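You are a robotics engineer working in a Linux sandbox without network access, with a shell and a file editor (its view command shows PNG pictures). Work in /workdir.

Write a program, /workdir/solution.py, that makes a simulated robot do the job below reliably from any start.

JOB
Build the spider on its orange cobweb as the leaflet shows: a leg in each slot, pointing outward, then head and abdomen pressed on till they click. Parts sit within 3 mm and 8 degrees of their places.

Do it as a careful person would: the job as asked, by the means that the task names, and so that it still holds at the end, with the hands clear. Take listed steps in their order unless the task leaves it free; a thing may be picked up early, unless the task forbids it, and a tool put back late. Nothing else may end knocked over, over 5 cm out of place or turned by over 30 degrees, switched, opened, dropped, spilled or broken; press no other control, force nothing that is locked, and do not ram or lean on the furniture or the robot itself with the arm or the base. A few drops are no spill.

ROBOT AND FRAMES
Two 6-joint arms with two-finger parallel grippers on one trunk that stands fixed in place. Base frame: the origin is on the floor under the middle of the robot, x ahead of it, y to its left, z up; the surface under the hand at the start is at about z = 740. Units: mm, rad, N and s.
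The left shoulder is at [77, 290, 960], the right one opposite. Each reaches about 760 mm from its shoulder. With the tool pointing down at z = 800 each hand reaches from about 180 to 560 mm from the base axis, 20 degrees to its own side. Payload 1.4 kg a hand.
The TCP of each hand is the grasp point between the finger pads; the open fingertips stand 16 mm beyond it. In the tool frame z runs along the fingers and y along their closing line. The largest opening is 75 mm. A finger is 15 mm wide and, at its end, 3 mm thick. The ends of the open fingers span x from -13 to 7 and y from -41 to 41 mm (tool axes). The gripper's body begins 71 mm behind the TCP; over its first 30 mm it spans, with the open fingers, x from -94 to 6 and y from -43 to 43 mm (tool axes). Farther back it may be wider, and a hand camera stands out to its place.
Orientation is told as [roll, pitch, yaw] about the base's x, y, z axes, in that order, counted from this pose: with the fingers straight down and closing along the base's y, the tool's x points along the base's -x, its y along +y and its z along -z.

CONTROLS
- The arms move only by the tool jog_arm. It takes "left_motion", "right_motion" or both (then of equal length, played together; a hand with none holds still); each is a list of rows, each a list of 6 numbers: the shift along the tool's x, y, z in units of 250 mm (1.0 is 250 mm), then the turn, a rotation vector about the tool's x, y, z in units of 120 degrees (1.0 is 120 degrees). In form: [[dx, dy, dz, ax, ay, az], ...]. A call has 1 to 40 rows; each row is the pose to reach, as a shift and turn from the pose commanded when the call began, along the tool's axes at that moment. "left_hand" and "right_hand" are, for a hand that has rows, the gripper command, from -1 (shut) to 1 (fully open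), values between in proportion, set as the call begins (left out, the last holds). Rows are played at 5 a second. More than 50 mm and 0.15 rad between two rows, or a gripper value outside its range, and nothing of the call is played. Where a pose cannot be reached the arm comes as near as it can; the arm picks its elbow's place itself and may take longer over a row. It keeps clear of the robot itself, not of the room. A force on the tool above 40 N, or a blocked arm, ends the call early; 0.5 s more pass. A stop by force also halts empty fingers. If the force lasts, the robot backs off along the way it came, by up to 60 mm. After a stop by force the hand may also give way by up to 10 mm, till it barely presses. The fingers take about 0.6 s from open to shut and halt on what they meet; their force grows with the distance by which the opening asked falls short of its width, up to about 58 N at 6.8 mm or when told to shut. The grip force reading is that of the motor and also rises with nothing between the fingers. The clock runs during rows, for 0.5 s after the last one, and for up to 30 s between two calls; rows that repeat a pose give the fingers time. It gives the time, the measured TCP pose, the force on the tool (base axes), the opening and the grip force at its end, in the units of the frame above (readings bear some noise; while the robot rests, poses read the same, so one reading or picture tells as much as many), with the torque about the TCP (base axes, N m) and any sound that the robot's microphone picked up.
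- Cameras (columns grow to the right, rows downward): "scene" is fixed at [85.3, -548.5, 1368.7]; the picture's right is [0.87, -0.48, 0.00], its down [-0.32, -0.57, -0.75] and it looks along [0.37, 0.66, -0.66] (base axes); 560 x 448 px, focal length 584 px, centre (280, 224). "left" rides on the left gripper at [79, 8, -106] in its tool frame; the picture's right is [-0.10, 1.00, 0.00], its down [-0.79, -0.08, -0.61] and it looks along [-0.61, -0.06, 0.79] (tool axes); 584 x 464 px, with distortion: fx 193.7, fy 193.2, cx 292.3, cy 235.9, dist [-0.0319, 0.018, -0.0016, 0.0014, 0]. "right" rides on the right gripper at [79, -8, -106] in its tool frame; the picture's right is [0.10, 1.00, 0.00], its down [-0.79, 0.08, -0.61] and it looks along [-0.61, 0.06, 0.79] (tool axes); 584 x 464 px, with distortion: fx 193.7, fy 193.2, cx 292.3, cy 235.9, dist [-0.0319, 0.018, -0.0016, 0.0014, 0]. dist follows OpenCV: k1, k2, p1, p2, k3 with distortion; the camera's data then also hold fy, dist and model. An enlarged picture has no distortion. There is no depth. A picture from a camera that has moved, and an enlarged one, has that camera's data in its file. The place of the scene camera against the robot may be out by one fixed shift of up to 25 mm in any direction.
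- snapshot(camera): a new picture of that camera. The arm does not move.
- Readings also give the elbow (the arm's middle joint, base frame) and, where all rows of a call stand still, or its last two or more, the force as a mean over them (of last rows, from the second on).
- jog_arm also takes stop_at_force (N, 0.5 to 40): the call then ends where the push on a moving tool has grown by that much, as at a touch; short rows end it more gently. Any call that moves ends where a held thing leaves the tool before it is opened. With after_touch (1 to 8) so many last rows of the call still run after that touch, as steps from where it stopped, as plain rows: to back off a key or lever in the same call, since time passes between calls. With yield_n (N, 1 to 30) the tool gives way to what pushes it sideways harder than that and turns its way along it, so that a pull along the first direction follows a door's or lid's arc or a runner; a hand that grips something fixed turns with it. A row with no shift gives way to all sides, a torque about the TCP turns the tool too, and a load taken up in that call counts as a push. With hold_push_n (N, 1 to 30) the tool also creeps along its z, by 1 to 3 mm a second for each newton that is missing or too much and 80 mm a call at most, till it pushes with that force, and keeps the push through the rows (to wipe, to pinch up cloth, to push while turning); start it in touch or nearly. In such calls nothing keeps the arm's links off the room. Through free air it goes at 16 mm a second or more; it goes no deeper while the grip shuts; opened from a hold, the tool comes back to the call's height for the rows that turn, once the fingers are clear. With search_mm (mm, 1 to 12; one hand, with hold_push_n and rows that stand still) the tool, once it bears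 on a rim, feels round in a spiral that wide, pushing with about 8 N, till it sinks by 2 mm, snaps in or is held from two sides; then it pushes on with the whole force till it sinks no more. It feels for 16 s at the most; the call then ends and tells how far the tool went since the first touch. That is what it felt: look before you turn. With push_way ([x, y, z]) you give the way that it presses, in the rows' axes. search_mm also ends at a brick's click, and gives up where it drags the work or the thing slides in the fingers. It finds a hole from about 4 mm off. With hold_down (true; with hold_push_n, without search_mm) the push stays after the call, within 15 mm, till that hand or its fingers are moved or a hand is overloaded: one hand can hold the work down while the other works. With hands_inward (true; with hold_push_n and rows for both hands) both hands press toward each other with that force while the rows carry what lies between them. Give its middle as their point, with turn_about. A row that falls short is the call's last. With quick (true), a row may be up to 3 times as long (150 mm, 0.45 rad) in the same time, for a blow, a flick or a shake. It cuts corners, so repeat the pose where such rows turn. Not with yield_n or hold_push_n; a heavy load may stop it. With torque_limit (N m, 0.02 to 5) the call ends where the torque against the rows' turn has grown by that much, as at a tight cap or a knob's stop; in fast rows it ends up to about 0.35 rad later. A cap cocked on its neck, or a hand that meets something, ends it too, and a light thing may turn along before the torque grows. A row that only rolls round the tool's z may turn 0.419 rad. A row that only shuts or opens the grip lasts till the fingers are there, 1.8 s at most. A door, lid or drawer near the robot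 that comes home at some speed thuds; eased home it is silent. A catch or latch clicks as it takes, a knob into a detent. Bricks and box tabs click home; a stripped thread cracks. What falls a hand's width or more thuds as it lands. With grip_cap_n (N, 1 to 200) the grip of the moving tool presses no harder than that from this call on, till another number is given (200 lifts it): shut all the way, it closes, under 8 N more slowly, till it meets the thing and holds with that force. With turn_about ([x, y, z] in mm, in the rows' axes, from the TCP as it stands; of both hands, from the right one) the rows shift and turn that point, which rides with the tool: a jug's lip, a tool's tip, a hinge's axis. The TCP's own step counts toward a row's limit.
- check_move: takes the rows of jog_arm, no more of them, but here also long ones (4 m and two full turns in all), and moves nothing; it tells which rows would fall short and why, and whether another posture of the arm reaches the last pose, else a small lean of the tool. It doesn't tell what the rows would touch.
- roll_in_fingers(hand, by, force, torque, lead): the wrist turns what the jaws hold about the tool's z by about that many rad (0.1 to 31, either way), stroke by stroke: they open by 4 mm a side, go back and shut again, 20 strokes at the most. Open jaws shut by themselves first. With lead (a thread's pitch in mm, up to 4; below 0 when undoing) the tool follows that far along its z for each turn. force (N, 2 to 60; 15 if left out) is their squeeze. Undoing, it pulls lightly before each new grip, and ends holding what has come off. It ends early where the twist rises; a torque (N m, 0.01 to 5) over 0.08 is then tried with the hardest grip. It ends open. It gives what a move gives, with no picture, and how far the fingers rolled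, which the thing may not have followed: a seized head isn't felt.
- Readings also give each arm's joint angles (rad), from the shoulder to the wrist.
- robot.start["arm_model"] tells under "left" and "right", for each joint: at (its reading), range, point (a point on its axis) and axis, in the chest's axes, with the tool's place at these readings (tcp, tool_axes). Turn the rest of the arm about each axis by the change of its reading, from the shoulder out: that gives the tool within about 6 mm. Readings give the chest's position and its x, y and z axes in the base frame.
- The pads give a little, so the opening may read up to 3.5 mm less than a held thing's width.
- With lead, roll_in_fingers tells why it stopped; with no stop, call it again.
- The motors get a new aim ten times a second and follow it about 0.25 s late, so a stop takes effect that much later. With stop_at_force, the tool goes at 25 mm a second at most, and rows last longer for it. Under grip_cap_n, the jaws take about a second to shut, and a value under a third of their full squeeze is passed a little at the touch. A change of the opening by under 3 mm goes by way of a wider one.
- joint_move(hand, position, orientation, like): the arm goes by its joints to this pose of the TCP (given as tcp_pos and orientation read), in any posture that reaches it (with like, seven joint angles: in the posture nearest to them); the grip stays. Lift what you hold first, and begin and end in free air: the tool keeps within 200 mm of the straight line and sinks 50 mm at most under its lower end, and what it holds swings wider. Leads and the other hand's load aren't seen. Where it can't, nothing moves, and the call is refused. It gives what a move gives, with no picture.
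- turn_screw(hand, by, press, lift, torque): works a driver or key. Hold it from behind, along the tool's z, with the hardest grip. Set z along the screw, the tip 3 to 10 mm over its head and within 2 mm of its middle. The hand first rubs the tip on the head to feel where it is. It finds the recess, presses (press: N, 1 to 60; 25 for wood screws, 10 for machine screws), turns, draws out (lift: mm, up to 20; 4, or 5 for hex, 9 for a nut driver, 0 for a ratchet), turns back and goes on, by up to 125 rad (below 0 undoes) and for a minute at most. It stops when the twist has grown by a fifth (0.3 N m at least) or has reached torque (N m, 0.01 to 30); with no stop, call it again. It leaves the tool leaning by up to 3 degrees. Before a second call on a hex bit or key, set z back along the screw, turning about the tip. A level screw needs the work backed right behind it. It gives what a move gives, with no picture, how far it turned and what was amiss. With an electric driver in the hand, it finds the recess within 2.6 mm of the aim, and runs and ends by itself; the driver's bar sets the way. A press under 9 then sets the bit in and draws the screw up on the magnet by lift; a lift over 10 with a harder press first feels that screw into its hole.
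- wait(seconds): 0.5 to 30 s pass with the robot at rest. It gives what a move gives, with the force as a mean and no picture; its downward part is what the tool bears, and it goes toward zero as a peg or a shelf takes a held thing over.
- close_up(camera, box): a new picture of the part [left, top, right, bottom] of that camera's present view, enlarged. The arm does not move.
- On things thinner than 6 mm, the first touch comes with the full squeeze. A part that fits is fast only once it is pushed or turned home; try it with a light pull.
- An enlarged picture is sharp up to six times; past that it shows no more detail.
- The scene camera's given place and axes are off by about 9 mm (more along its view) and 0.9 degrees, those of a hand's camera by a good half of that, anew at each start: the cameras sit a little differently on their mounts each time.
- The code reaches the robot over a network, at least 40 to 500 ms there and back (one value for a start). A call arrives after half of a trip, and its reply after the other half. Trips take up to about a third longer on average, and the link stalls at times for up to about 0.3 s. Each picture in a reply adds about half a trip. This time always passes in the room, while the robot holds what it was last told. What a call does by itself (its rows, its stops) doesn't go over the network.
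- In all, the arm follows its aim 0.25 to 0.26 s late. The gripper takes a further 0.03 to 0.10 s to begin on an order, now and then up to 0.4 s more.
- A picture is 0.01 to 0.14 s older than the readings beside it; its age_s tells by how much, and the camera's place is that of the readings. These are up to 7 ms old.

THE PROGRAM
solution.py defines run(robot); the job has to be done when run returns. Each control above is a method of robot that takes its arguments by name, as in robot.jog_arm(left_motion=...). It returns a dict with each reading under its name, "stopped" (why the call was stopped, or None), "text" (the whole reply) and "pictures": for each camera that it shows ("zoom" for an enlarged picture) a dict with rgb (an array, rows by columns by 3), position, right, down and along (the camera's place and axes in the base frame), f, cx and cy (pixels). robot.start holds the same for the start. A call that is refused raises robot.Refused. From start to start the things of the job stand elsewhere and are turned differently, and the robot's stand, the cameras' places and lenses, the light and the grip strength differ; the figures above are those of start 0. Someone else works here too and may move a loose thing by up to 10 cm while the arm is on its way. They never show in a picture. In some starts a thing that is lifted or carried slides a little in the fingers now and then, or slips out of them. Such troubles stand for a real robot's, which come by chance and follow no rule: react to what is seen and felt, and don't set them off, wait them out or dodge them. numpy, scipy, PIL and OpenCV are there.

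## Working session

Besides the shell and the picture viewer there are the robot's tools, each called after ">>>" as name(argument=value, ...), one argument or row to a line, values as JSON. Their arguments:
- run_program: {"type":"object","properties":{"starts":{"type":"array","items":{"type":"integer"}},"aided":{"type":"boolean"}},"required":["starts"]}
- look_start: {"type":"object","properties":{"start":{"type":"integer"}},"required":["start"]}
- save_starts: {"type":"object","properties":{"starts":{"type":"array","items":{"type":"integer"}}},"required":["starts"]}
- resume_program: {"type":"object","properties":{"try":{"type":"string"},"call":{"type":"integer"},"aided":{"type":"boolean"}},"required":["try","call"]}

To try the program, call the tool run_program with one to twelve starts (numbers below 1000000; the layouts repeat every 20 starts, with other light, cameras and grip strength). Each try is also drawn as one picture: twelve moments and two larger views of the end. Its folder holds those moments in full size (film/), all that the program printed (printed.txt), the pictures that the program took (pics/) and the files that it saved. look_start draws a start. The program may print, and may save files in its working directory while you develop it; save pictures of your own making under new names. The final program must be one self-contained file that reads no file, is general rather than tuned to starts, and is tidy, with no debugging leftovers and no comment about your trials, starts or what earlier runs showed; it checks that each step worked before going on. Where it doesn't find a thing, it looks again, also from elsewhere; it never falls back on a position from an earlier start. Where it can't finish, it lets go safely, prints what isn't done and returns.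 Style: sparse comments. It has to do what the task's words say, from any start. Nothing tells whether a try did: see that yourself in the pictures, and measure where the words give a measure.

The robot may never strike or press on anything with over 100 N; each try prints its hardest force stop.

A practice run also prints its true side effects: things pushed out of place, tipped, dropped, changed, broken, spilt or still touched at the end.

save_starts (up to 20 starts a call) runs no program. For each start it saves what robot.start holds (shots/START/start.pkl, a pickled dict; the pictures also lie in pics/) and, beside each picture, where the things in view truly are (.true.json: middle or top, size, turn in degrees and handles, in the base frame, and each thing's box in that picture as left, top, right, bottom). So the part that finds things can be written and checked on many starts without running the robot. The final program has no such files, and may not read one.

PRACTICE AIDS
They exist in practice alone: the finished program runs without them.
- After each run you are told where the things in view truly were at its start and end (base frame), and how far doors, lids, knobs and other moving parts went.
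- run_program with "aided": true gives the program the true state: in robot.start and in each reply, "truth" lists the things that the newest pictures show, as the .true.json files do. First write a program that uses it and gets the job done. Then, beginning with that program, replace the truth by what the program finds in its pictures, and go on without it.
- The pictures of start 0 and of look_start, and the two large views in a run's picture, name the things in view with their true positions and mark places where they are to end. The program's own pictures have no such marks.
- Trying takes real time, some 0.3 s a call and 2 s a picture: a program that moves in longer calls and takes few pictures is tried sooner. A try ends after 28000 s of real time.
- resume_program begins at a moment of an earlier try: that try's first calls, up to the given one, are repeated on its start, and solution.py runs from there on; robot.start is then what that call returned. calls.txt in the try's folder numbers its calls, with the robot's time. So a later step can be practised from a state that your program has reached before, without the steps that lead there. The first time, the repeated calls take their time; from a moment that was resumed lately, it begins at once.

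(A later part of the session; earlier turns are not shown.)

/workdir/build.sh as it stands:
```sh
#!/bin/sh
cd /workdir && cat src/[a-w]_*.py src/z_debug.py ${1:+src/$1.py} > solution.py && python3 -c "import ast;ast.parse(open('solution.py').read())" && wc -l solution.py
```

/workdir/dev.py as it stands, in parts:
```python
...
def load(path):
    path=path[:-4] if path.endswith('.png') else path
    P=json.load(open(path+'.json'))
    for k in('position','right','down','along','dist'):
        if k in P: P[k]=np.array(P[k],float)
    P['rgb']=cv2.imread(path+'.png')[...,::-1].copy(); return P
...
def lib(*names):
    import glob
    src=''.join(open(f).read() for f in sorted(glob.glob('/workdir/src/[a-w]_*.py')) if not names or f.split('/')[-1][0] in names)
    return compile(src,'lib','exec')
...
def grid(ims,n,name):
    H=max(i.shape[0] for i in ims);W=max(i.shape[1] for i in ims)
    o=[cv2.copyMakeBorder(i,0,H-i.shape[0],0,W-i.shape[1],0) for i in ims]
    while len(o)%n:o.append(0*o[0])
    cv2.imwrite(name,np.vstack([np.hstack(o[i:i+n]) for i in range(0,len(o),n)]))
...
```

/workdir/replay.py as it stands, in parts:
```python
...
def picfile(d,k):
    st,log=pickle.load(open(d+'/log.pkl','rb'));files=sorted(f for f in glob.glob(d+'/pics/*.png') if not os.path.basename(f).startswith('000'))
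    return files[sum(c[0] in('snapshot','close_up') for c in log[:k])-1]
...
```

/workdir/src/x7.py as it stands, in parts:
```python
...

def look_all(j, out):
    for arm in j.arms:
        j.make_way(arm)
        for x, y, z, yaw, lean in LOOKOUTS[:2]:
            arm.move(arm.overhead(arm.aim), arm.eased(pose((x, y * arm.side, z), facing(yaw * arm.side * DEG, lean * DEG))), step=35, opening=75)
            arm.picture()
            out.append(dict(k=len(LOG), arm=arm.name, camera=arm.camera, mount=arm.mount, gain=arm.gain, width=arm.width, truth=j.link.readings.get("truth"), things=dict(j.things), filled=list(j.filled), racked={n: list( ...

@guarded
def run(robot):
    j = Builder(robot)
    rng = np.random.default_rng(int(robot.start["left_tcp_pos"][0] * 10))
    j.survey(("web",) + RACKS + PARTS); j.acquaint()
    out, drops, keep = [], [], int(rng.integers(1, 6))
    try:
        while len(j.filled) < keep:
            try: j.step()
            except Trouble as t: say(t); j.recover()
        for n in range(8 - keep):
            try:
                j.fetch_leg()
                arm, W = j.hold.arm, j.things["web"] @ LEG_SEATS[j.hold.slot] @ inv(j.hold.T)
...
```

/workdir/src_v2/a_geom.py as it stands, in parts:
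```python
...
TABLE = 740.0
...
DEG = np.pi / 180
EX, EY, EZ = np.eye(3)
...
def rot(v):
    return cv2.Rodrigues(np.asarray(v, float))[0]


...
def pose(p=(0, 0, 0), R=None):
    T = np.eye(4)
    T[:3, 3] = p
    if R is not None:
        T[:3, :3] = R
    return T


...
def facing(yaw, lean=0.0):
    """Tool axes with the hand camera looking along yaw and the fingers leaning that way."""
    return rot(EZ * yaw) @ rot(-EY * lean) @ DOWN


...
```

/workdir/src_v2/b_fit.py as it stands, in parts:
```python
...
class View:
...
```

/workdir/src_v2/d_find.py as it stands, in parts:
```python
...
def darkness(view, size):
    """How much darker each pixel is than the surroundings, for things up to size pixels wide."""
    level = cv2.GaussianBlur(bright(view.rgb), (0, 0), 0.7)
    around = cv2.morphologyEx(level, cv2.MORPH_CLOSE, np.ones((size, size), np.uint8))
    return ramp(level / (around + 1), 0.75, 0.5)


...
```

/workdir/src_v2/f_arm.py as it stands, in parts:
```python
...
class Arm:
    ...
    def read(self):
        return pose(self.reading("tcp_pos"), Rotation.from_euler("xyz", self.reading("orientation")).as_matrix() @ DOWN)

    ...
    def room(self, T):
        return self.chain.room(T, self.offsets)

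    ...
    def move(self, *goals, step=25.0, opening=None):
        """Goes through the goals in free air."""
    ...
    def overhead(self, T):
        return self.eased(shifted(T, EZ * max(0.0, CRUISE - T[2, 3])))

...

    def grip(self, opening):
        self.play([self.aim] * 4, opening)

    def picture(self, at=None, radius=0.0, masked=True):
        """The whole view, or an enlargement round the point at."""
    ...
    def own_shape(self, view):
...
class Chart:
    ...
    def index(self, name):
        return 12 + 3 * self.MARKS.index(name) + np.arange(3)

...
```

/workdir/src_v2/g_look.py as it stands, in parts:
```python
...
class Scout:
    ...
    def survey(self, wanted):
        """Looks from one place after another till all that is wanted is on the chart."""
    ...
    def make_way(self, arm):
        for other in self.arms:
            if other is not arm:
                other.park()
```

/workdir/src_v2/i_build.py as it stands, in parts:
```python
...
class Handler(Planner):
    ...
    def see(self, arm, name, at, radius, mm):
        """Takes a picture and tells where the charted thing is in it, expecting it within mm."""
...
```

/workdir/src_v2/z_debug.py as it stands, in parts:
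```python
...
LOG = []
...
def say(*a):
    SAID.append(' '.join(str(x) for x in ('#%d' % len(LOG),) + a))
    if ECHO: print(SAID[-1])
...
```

>>> run_program(
  starts=[0,2,3,6,8,12],
  aided=true,
)

```text
start 0: the program ran to its end; ended at 485 s after 232 calls; force stops 0; side effects: none; picture: runs/019_start0/film.png
truly, at the start (base frame, mm): cobweb stand middle [388.0, -3.0, 760.0], turned -93.0 degrees; spider leg middle [338.0, 154.0, 772.0], turned 90.0 degrees; spider leg middle [380.0, 154.0, 772.0], turned 90.0 degrees; spider leg middle [422.0, 154.0, 772.0], turned 90.0 degrees; spider leg middle [464.0, 154.0, 772.0], turned 90.0 degrees; spider leg middle [338.0, -190.0, 772.0], turned -90.0 degrees; spider leg middle [380.0, -190.0, 772.0], turned -90.0 degrees; spider leg middle [422.0, -190.0, 772.0], turned -90.0 degrees; spider leg middle [464.0, -190.0, 772.0], turned -90.0 degrees; spider head middle [263.0, 145.0, 753.0], turned 0.0 degrees; spider abdomen middle [223.0, -85.0, 761.0], turned 91.0 degrees; backbone middle [351.0, -338.0, 758.0], turned -70.0 degrees; leg bone middle [464.0, -331.0, 767.0], turned 180.0 degrees; ribcage middle [271.0, -358.0, 765.0], turned -98.0 degrees; leg bone middle [464.0, -369.0, 767.0], turned 180.0 degrees; grinning skull middle [352.0, -428.0, 773.0], turned -105.0 degrees
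truly, at the end (base frame, mm): cobweb stand middle [389.0, -3.0, 760.0], turned -93.0 degrees; spider leg middle [443.0, -59.0, 748.0], turned -37.0 degrees; spider leg middle [448.0, 79.0, 748.0], turned -19.0 degrees; spider leg middle [312.0, -131.0, 744.0], turned 65.0 degrees; spider leg middle [443.0, 62.0, 770.0], turned -12.0 degrees; spider leg middle [374.0, 49.0, 776.0], turned 107.0 degrees; spider leg middle [350.0, 35.0, 776.0], turned 134.0 degrees; spider leg middle [361.0, -60.0, 772.0], turned 5.0 degrees; spider leg middle [502.0, 187.0, 744.0], turned 4.0 degrees; spider head middle [334.0, 23.0, 757.0], turned -63.0 degrees; spider abdomen middle [548.0, -230.0, 760.0], turned -133.0 degrees; ribcage middle [271.0, -358.0, 765.0], turned -98.0 degrees; grinning skull middle [352.0, -428.0, 773.0], turned -105.0 degrees; pelvis middle [266.0, -458.0, 753.0], turned -80.0 degrees; backbone middle [351.0, -338.0, 758.0], turned -70.0 degrees; leg bone middle [464.0, -369.0, 767.0], turned 180.0 degrees
calls 232 pics 82 cpu 35

start 2: the program ran to its end; ended at 482 s after 227 calls; force stops 0; side effects: none; picture: runs/019_start2/film.png
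truly, at the start (base frame, mm): cobweb stand middle [380.0, -22.0, 760.0], turned -92.0 degrees; spider leg middle [338.0, 154.0, 772.0], turned 90.0 degrees; spider leg middle [380.0, 154.0, 772.0], turned 90.0 degrees; spider leg middle [422.0, 154.0, 772.0], turned 90.0 degrees; spider leg middle [464.0, 154.0, 772.0], turned 90.0 degrees; spider leg middle [338.0, -190.0, 772.0], turned -90.0 degrees; spider leg middle [380.0, -190.0, 772.0], turned -90.0 degrees; spider leg middle [422.0, -190.0, 772.0], turned -90.0 degrees; spider leg middle [464.0, -190.0, 772.0], turned -90.0 degrees; spider head middle [217.0, -222.0, 753.0], turned 11.0 degrees; spider abdomen middle [552.0, -10.0, 761.0], turned 122.0 degrees; backbone middle [351.0, -338.0, 758.0], turned -70.0 degrees; ribcage middle [271.0, -358.0, 765.0], turned -98.0 degrees; leg bone middle [464.0, -331.0, 767.0], turned 180.0 degrees; leg bone middle [464.0, -369.0, 767.0], turned 180.0 degrees; grinning skull middle [352.0, -428.0, 773.0], turned -105.0 degrees
truly, at the end (base frame, mm): cobweb stand middle [380.0, -22.0, 760.0], turned -92.0 degrees; spider leg middle [488.0, 72.0, 761.0], turned -113.0 degrees; spider leg middle [395.0, 31.0, 776.0], turned 75.0 degrees; spider leg middle [242.0, -75.0, 744.0], turned -23.0 degrees; spider leg middle [416.0, -110.0, 748.0], turned 86.0 degrees; spider leg middle [339.0, 15.0, 776.0], turned 139.0 degrees; spider leg middle [365.0, 31.0, 776.0], turned 106.0 degrees; spider leg middle [421.0, 15.0, 776.0], turned 42.0 degrees; spider leg middle [397.0, -114.0, 770.0], turned -82.0 degrees; spider head middle [375.0, -15.0, 792.0], turned -70.0 degrees; spider abdomen middle [566.0, -78.0, 761.0], turned -176.0 degrees; ribcage middle [271.0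, -358.0, 765.0], turned -98.0 degrees; grinning skull middle [352.0, -428.0, 773.0], turned -105.0 degrees; pelvis middle [266.0, -458.0, 753.0], turned -80.0 degrees; backbone middle [351.0, -338.0, 758.0], turned -70.0 degrees; leg bone middle [464.0, -369.0, 767.0], turned 180.0 degrees
calls 227 pics 72 cpu 31

start 3: the program ran to its end; ended at 466 s after 201 calls; force stops 0; side effects: sp leg3 on the floor; picture: runs/019_start3/film.png
truly, at the start (base frame, mm): cobweb stand middle [519.0, -20.0, 760.0], turned 89.0 degrees; spider leg middle [388.0, 154.0, 772.0], turned 90.0 degrees; spider leg middle [430.0, 154.0, 772.0], turned 90.0 degrees; spider leg middle [472.0, 154.0, 772.0], turned 90.0 degrees; spider leg middle [514.0, 154.0, 772.0], turned 90.0 degrees; spider leg middle [388.0, -190.0, 772.0], turned -90.0 degrees; spider leg middle [430.0, -190.0, 772.0], turned -90.0 degrees; spider leg middle [472.0, -190.0, 772.0], turned -90.0 degrees; spider leg middle [514.0, -190.0, 772.0], turned -90.0 degrees; spider head middle [306.0, 127.0, 753.0], turned -130.0 degrees; spider abdomen middle [312.0, -52.0, 761.0], turned -46.0 degrees; ribcage middle [321.0, -358.0, 765.0], turned -98.0 degrees; backbone middle [401.0, -338.0, 758.0], turned -70.0 degrees; leg bone middle [514.0, -331.0, 767.0], turned 180.0 degrees; grinning skull middle [402.0, -428.0, 773.0], turned -105.0 degrees; leg bone middle [514.0, -369.0, 767.0], turned 180.0 degrees
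truly, at the end (base frame, mm): cobweb stand middle [494.0, -12.0, 760.0], turned 89.0 degrees; spider leg middle [536.0, -47.0, 776.0], turned -40.0 degrees; spider leg middle [447.0, -118.0, 747.0], turned 163.0 degrees; spider leg middle [348.0, -96.0, 744.0], turned 77.0 degrees; spider leg middle [388.0, -190.0, 772.0], turned -90.0 degrees; spider leg middle [511.0, -65.0, 776.0], turned -73.0 degrees; spider leg middle [294.0, -158.0, 744.0], turned 99.0 degrees; spider head middle [450.0, 26.0, 757.0], turned 99.0 degrees; spider abdomen middle [333.0, -18.0, 764.0], turned -83.0 degrees; ribcage middle [321.0, -358.0, 765.0], turned -98.0 degrees; pelvis middle [316.0, -458.0, 753.0], turned -80.0 degrees; grinning skull middle [402.0, -428.0, 773.0], turned -105.0 degrees; backbone middle [401.0, -338.0, 758.0], turned -70.0 degrees; leg bone middle [514.0, -369.0, 767.0], turned 180.0 degrees; leg bone middle [514.0, -331.0, 767.0], turned 180.0 degrees; arm bone middle [515.0, -407.0, 768.0], turned 180.0 degrees
calls 201 pics 61 cpu 23

start 6: the program ran to its end; ended at 479 s after 210 calls; force stops 0; side effects: none; picture: runs/019_start6/film.png
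truly, at the start (base frame, mm): cobweb stand middle [502.0, -20.0, 760.0], turned -87.0 degrees; spider leg middle [438.0, 154.0, 772.0], turned 90.0 degrees; spider leg middle [480.0, 154.0, 772.0], turned 90.0 degrees; spider leg middle [522.0, 154.0, 772.0], turned 90.0 degrees; spider leg middle [564.0, 154.0, 772.0], turned 90.0 degrees; spider leg middle [438.0, -190.0, 772.0], turned -90.0 degrees; spider leg middle [480.0, -190.0, 772.0], turned -90.0 degrees; spider leg middle [522.0, -190.0, 772.0], turned -90.0 degrees; spider leg middle [564.0, -190.0, 772.0], turned -90.0 degrees; spider head middle [336.0, -21.0, 753.0], turned -61.0 degrees; spider abdomen middle [357.0, 156.0, 761.0], turned -131.0 degrees; pelvis middle [366.0, -458.0, 753.0], turned -80.0 degrees; ribcage middle [371.0, -358.0, 765.0], turned -98.0 degrees; grinning skull middle [452.0, -428.0, 773.0], turned -105.0 degrees; backbone middle [451.0, -338.0, 758.0], turned -70.0 degrees; graveyard plinth middle [501.0, -593.0, 771.0], turned -90.0 degrees
truly, at the end (base frame, mm): cobweb stand middle [444.0, -1.0, 760.0], turned -86.0 degrees; spider leg middle [436.0, 130.0, 767.0], turned 64.0 degrees; spider leg middle [498.0, 44.0, 748.0], turned 41.0 degrees; spider leg middle [487.0, 65.0, 753.0], turned 118.0 degrees; spider leg middle [453.0, 53.0, 776.0], turned 83.0 degrees; spider leg middle [400.0, 31.0, 776.0], turned 143.0 degrees; spider leg middle [423.0, 49.0, 776.0], turned 115.0 degrees; spider leg middle [511.0, -68.0, 747.0], turned -80.0 degrees; spider leg middle [552.0, -37.0, 761.0], turned -93.0 degrees; spider head middle [444.0, -2.0, 792.0], turned -86.0 degrees; spider abdomen middle [358.0, 155.0, 761.0], turned -131.0 degrees; ribcage middle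 [371.0, -358.0, 765.0], turned -98.0 degrees; pelvis middle [366.0, -458.0, 753.0], turned -80.0 degrees; grinning skull middle [452.0, -428.0, 773.0], turned -105.0 degrees; backbone middle [451.0, -338.0, 758.0], turned -70.0 degrees; leg bone middle [564.0, -369.0, 767.0], turned 180.0 degrees
calls 210 pics 65 cpu 38

start 8: the program ran to its end; ended at 489 s after 208 calls; force stops 0; side effects: sp leg1 on the floor; picture: runs/019_start8/film.png
truly, at the start (base frame, mm): cobweb stand middle [550.0, 30.0, 760.0], turned 1.0 degrees; spider leg middle [438.0, 204.0, 772.0], turned 90.0 degrees; spider leg middle [480.0, 204.0, 772.0], turned 90.0 degrees; spider leg middle [522.0, 204.0, 772.0], turned 90.0 degrees; spider leg middle [564.0, 204.0, 772.0], turned 90.0 degrees; spider leg middle [438.0, -140.0, 772.0], turned -90.0 degrees; spider leg middle [480.0, -140.0, 772.0], turned -90.0 degrees; spider leg middle [522.0, -140.0, 772.0], turned -90.0 degrees; spider leg middle [564.0, -140.0, 772.0], turned -90.0 degrees; spider head middle [329.0, -214.0, 753.0], turned 174.0 degrees; spider abdomen middle [378.0, 30.0, 761.0], turned 116.0 degrees; pelvis middle [366.0, -408.0, 753.0], turned -80.0 degrees; ribcage middle [371.0, -308.0, 765.0], turned -98.0 degrees; grinning skull middle [452.0, -378.0, 773.0], turned -105.0 degrees; backbone middle [451.0, -288.0, 758.0], turned -70.0 degrees; graveyard plinth middle [501.0, -543.0, 771.0], turned -90.0 degrees
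truly, at the end (base frame, mm): cobweb stand middle [450.0, 22.0, 760.0], turned -74.0 degrees; spider leg middle [478.0, 69.0, 776.0], turned 60.0 degrees; spider leg middle [420.0, -24.0, 776.0], turned -123.0 degrees; spider leg middle [536.0, 109.0, 746.0], turned -14.0 degrees; spider leg middle [518.0, -9.0, 754.0], turned -54.0 degrees; spider leg middle [419.0, 67.0, 776.0], turned 125.0 degrees; spider leg middle [493.0, -59.0, 765.0], turned 137.0 degrees; spider leg middle [400.0, 43.0, 776.0], turned 157.0 degrees; spider head middle [362.0, -157.0, 753.0], turned -158.0 degrees; spider abdomen middle [233.0, 503.0, 28.0], turned -124.0 degrees; pelvis middle [366.0, -408.0, 753.0], turned -80.0 degrees; ribcage middle [371.0, -308.0, 765.0], turned -98.0 degrees; grinning skull middle [452.0, -378.0, 773.0], turned -105.0 degrees; backbone middle [451.0, -288.0, 758.0], turned -70.0 degrees; graveyard plinth middle [501.0, -543.0, 771.0], turned -90.0 degrees; leg bone middle [564.0, -319.0, 767.0], turned 180.0 degrees
calls 208 pics 62 cpu 30

start 12: the program ran to its end; ended at 463 s after 197 calls; force stops 0; side effects: none; picture: runs/019_start12/film.png
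truly, at the start (base frame, mm): cobweb stand middle [370.0, 23.0, 760.0], turned -91.0 degrees; spider leg middle [288.0, 204.0, 772.0], turned 90.0 degrees; spider leg middle [330.0, 204.0, 772.0], turned 90.0 degrees; spider leg middle [372.0, 204.0, 772.0], turned 90.0 degrees; spider leg middle [414.0, 204.0, 772.0], turned 90.0 degrees; spider leg middle [288.0, -140.0, 772.0], turned -90.0 degrees; spider leg middle [330.0, -140.0, 772.0], turned -90.0 degrees; spider leg middle [372.0, -140.0, 772.0], turned -90.0 degrees; spider leg middle [414.0, -140.0, 772.0], turned -90.0 degrees; spider head middle [481.0, 189.0, 753.0], turned -124.0 degrees; spider abdomen middle [498.0, -206.0, 761.0], turned -17.0 degrees; backbone middle [301.0, -288.0, 758.0], turned -70.0 degrees; leg bone middle [414.0, -281.0, 767.0], turned 180.0 degrees; ribcage middle [221.0, -308.0, 765.0], turned -98.0 degrees; leg bone middle [414.0, -319.0, 767.0], turned 180.0 degrees; grinning skull middle [302.0, -378.0, 773.0], turned -105.0 degrees
truly, at the end (base frame, mm): cobweb stand middle [370.0, 23.0, 760.0], turned -91.0 degrees; spider leg middle [169.0, -110.0, 763.0], turned 34.0 degrees; spider leg middle [411.0, 60.0, 776.0], turned 43.0 degrees; spider leg middle [354.0, 111.0, 748.0], turned -141.0 degrees; spider leg middle [386.0, 75.0, 776.0], turned 73.0 degrees; spider leg middle [357.0, -107.0, 758.0], turned -72.0 degrees; spider leg middle [417.0, -227.0, 744.0], turned 149.0 degrees; spider leg middle [356.0, 75.0, 776.0], turned 105.0 degrees; spider leg middle [329.0, 59.0, 776.0], turned 139.0 degrees; spider head middle [465.0, 165.0, 753.0], turned -120.0 degrees; spider abdomen middle [536.0, 33.0, 761.0], turned -38.0 degrees; grinning skull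 middle [302.0, -378.0, 773.0], turned -105.0 degrees; ribcage middle [221.0, -308.0, 765.0], turned -98.0 degrees; pelvis middle [216.0, -408.0, 753.0], turned -80.0 degrees; backbone middle [301.0, -288.0, 758.0], turned -70.0 degrees; leg bone middle [414.0, -319.0, 767.0], turned 180.0 degrees
calls 197 pics 63 cpu 20
```

```bash
cd /workdir; python3 - <<'E'
import cv2,glob,numpy as np,pickle
from dev import grid
from replay import picfile
ims=[]
for d in sorted(glob.glob('runs/019_*')):
    out,drops,keep=pickle.load(open(d+'/drops.pkl','rb'))
    print(d,keep,*['%s(%.0f %.0f %.0f)'%(n[0],*W[:3,3]) for n,W,f in drops])
    print('   ',[(t['name'][7:8],t['centre'][2],t['tilt']) for t in out[4]['truth']['things'] if 'spider' in t['name'] and t['centre'][2]!=776] if isinstance(out[4]['truth'],dict) else [(t['name'][7:8],t['centre'][2],t['tilt']) for t in out[4]['truth'] if 'spider' in t['name'] and t['centre'][2]!=776])
    im=cv2.imread(d+'/film.png')[720:940,130:470];ims.append(cv2.resize(im,None,fx=1.55,fy=1.55,interpolation=cv2.INTER_CUBIC))
    ims[-1]=cv2.resize(cv2.imread(sorted(glob.glob(d+'/film/*'))[-1]),None,fx=1,fy=1)
    h,w=ims[-1].shape[:2];ims[-1]=cv2.resize(ims[-1][int(.3*h):int(.9*h),int(.15*w):int(.85*w)],(520,400),interpolation=cv2.INTER_CUBIC)
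grid(ims,3,'pics/a.png');print(h,w)
E
```

```text
runs/019_start0 2 l(403 -55 835) l(403 -5 834) l(391 39 837) l(418 62 833) l(369 -12 834) l(404 -22 772) h(385 -6 808) a(455 -10 828)
    [('l', 748.0, 90), ('l', 748.0, 85), ('l', 744.0, 90), ('l', 770.0, 3), ('l', 772.0, 7), ('l', 744.0, 90), ('h', 757.0, 160), ('a', 760.0, 162)]
runs/019_start12 3 l(311 -75 836) l(331 -106 834) l(368 130 837) l(393 30 818) l(354 -2 806) h(471 155 856) a(445 3 849)
    [('l', 763.0, 131), ('l', 748.0, 90), ('l', 758.0, 76), ('l', 744.0, 90), ('h', 753.0, 0), ('a', 761.0, 0)]
runs/019_start2 3 l(393 -12 796) l(386 17 833) l(392 -11 772) l(354 -44 802) l(377 -52 812) h(373 -28 844) a(559 -88 831)
    [('l', 761.0, 127), ('l', 744.0, 90), ('l', 748.0, 90), ('l', 770.0, 3), ('h', 792.0, 21), ('a', 761.0, 0)]
runs/019_start3 2 l(376 -163 810) l(458 -4 833) l(452 72 831) l(497 7 834) l(482 12 830) l(452 -72 831) h(472 -1 861) a(415 -11 794)
    [('l', 747.0, 86), ('l', 744.0, 90), ('l', 4.0, 90), ('l', 772.0, 0), ('l', 744.0, 90), ('l', 12.0, 90), ('h', 757.0, 0), ('a', 764.0, 85)]
runs/019_start6 3 l(473 6 784) l(522 80 833) l(448 89 834) l(512 -94 831) l(461 -36 824) h(455 -12 845) a(372 148 849)
    [('l', 767.0, 26), ('l', 748.0, 90), ('l', 753.0, 83), ('l', 747.0, 88), ('l', 761.0, 127), ('h', 792.0, 3), ('a', 761.0, 0)]
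runs/019_start8 2 l(520 -87 835) l(489 56 833) l(496 169 831) l(476 39 799) l(450 -4 832) l(464 -47 834) h(371 -160 861) a(362 143 852)
    [('l', 4.0, 90), ('l', 746.0, 85), ('l', 754.0, 101), ('l', 765.0, 126), ('h', 753.0, 0), ('a', 28.0, 162)]
400 640
```

View /workdir/pics/a.png

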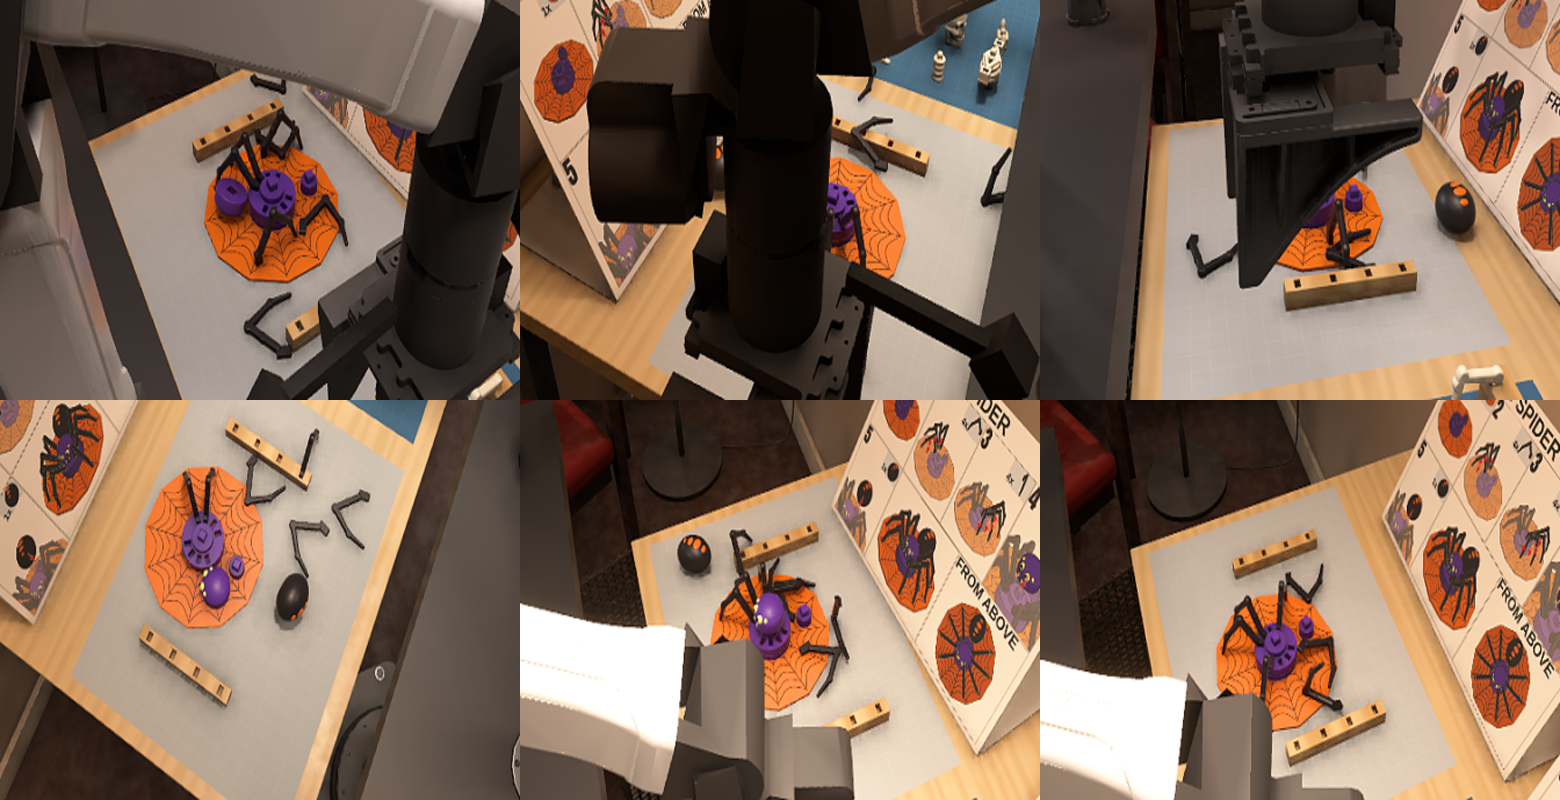

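```bash
cd /workdir; cat > u1.py <<'E'
from dev import *
import pickle,glob,sys,time
from replay import picfile
exec(lib('a','b','c','d','e','f','g','h'))
def mk(d,e):
    v=View(load(picfile(d,e['k'])),e['gain'])
    class A: width=e['width'];mount=e['mount']
    v.mask=Arm.own_shape(A,v);return v
def scenes(pat='runs/019_*',part=0):
    for d in sorted(glob.glob(pat)):
        out,drops,keep=pickle.load(open(d+'/drops.pkl','rb'))
        E=out[4*part:4*part+4]
        yield d,E,[mk(d,e) for e in E]
if __name__=='__main__':
    ims=[]
    for d,E,V in list(scenes())[:3]:
        for e,v in list(zip(E,V))[1::2]:
            D=darkness(v,15)*(v.mask==0)
            ims+=[np.uint8(np.clip(v.rgb,0,255))[:300,100:500,::-1],cv2.cvtColor(np.uint8(D*255),cv2.COLOR_GRAY2BGR)[:300,100:500]]
    grid(ims,4,'pics/a.png')
E
python3 u1.py
```

```text
(no output)
```

View /workdir/pics/a.png

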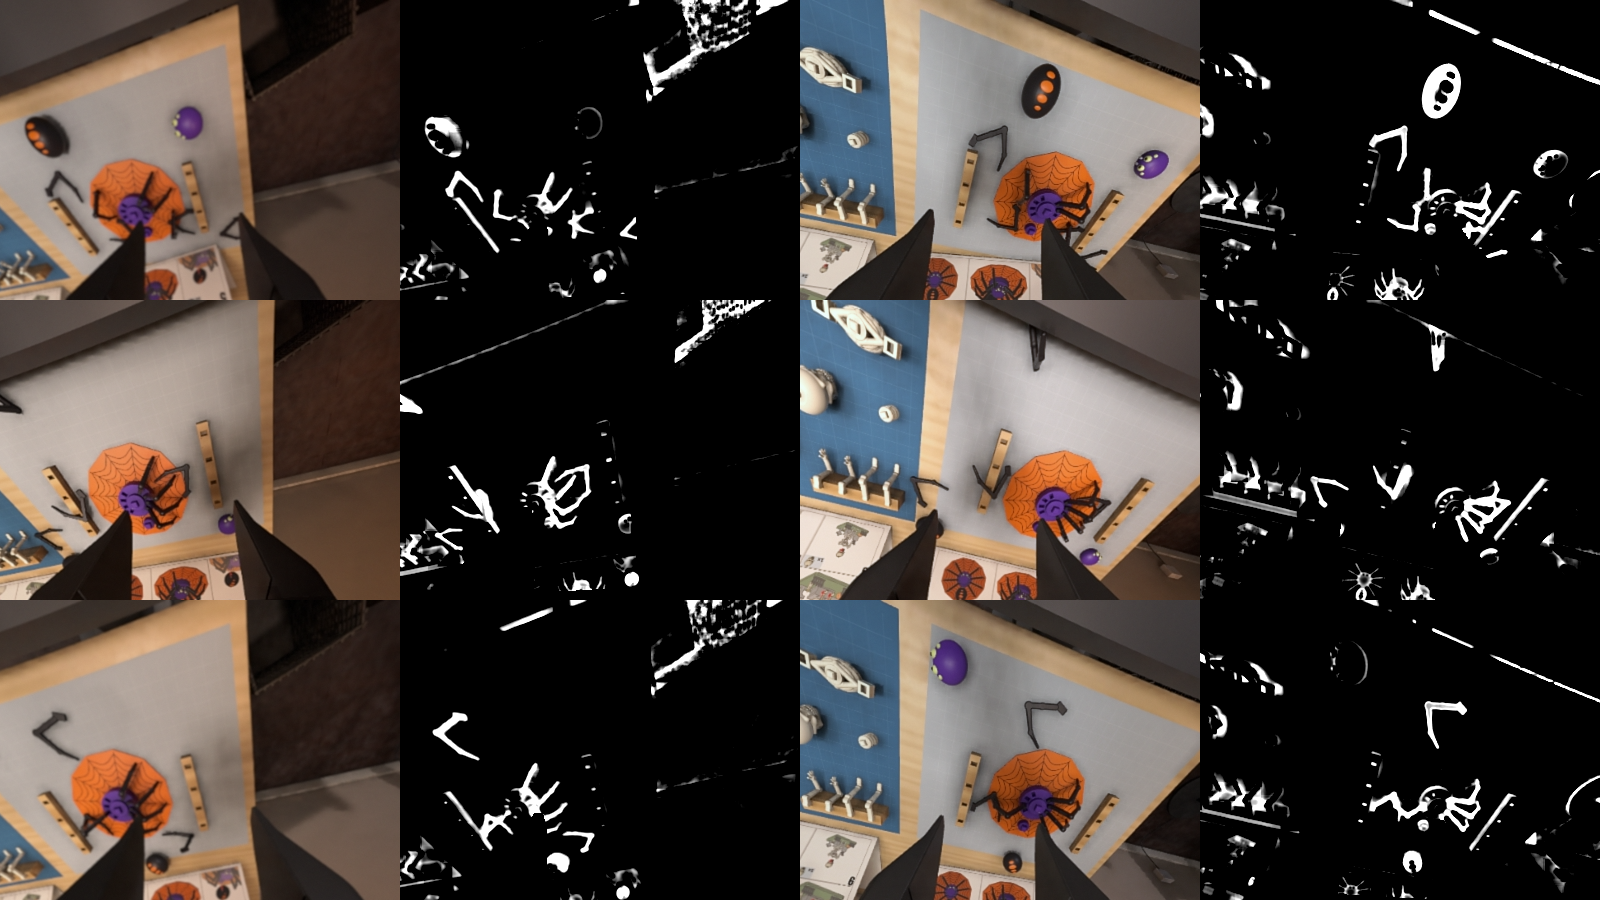

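```bash
cd /workdir; python3 - <<'E'
import re
s=open('src/f_arm.py').read()
s=s.replace('''    def grip(self, opening):''','''    def vantage(self, target, offset):
        """A pose with the camera about offset from target, and target clear of the fingers."""
        for back in range(0, 300, 15):
            eye = target + offset - back * EX
            yaw = 0.6 * np.arctan2(*(eye - self.chain.base)[1::-1])
            ahead = (target - eye) @ rot(EZ * yaw)
            R = facing(yaw, np.arctan2(ahead[0], -ahead[2]) - 9 * DEG)
            T = pose(eye - R @ self.mount[:3, 3], R)
            if self.room(T) > 0.08:
                break
        return T

    def grip(self, opening):''')
open('src/f_arm.py','w').write(s)
s=open('src/x7.py').read()
a=s.index('def look_all');b=s.index('@guarded')
s=s[:a]+'''def look_all(j, out):
    for arm in j.arms:
        j.make_way(arm)
        for dx, off in ((0, (-40, 40, 320)), (0, (-40, 190, 280)), (0, (-180, 110, 270)), (-150, (-30, 170, 320)), (-150, (-30, 30, 320))):
            web = j.things["web"][:3, 3]
            target = np.array([max(web[0] + dx, 270), web[1], TABLE])
            arm.move(arm.overhead(arm.aim), arm.vantage(target, np.multiply(off, (1, arm.side, 1))), step=35, opening=75)
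            seen, kz = None, None
            if dx == 0:
                keep = j.things["web"]
                try: seen = j.see(arm, "web", web + 15 * EZ, 125, 20); kz = len(LOG)
                except Trouble as t: say(t); j.things["web"] = keep
            arm.picture()
            out.append(dict(k=len(LOG), kz=kz, seen=seen, arm=arm.name, camera=arm.camera, mount=arm.mount, gain=arm.gain, width=arm.width, truth=j.link.readings.get("truth"), things=dict(j.things), filled=list(j.filled), racked={n: list(v) for n, v in j.racked.items()}))

'''+s[b:]
s=s.replace('rng.integers(1, 6)','rng.integers(3, 7)').replace('''        look_all(j, out)
        for name''','''        j.survey(["web"]); look_all(j, out)
        for name''').replace('''        look_all(j, out)
        for a in''','''        j.survey(["web"]); look_all(j, out)
        for a in''')
open('src/x7.py','w').write(s)
E
./build.sh x7; cat k6.py | head -30
```

```text
1718 solution.py
from dev import *
import pickle,time,sys
exec(lib('a','b','c','d','e','f','g','h'))
def truth(s):
    D={}
    for c in ('scene','left','right'):
        for t in json.load(open(f'/workdir/shots/{s}/pics/000_{c}.true.json'))['things']:
            D.setdefault(t['name'],set()).add((t['centre'][0],t['centre'][1],t['yaw']))
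    L=sorted(D['spider leg']);ys=sorted({l[1] for l in L});x0=L[0][0]
    th={n:flat(*list(D[k])[0][:2],list(D[k])[0][2]*DEG) for n,k in (('web','cobweb stand'),('head','spider head'),('abdomen','spider abdomen'))}
    th['rack0']=flat(x0+63,ys[1]-30,90*DEG);th['rack1']=flat(x0+63,ys[0]+30,-90*DEG);return th
def mk(s):
    class R: start=pickle.load(open(f'shots/{s}/start.pkl','rb'))
    p=Planner(R);p.things.update(truth(s));p.racked={r:list(BERTHS) for r in RACKS};return p
f=lambda T:'(%.0f %.0f %.0f)'%(T[0,3],T[1,3],heading(T)/DEG)
if __name__=='__main__':
  for s in range(20):
    p=mk(s);t=time.time();w=p.things['web'];g=p.stand_place();o=[s,f(w),'%.2f'%p.worth(w)]
    if g is not w:
        o+=['->',f(g),'%.2f'%p.worth(g)]
        for n in PARTS:
            if p.in_lane(n,g): T=p.parking(n,g);o+=[n[:4],f(p.things[n]),f(T)];p.things[n]=T
        o+=['carry %.2f'%np.minimum(p.merit('web',w,p.space('web'),16),p.merit('web',g,p.space('web'),12)).max()]
        p.things['web']=g
    p.filled=list(range(8));p.racked={r:[] for r in RACKS}
    for n in PARTS:
        m=p.merit(n,p.things[n],p.space(n),16,p.seat_merit(n,g)).max();o+=[n[0]+'%.2f'%m]
        if m<FAIR:
            try: T=p.parking(n,g);o+=['regrasp',f(p.things[n]),f(T)];p.things[n]=T;o+=['%.2f'%p.merit(n,p.things[n],p.space(n),16,p.seat_merit(n,g)).max()]
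            except Trouble as e:o+=[e]
```

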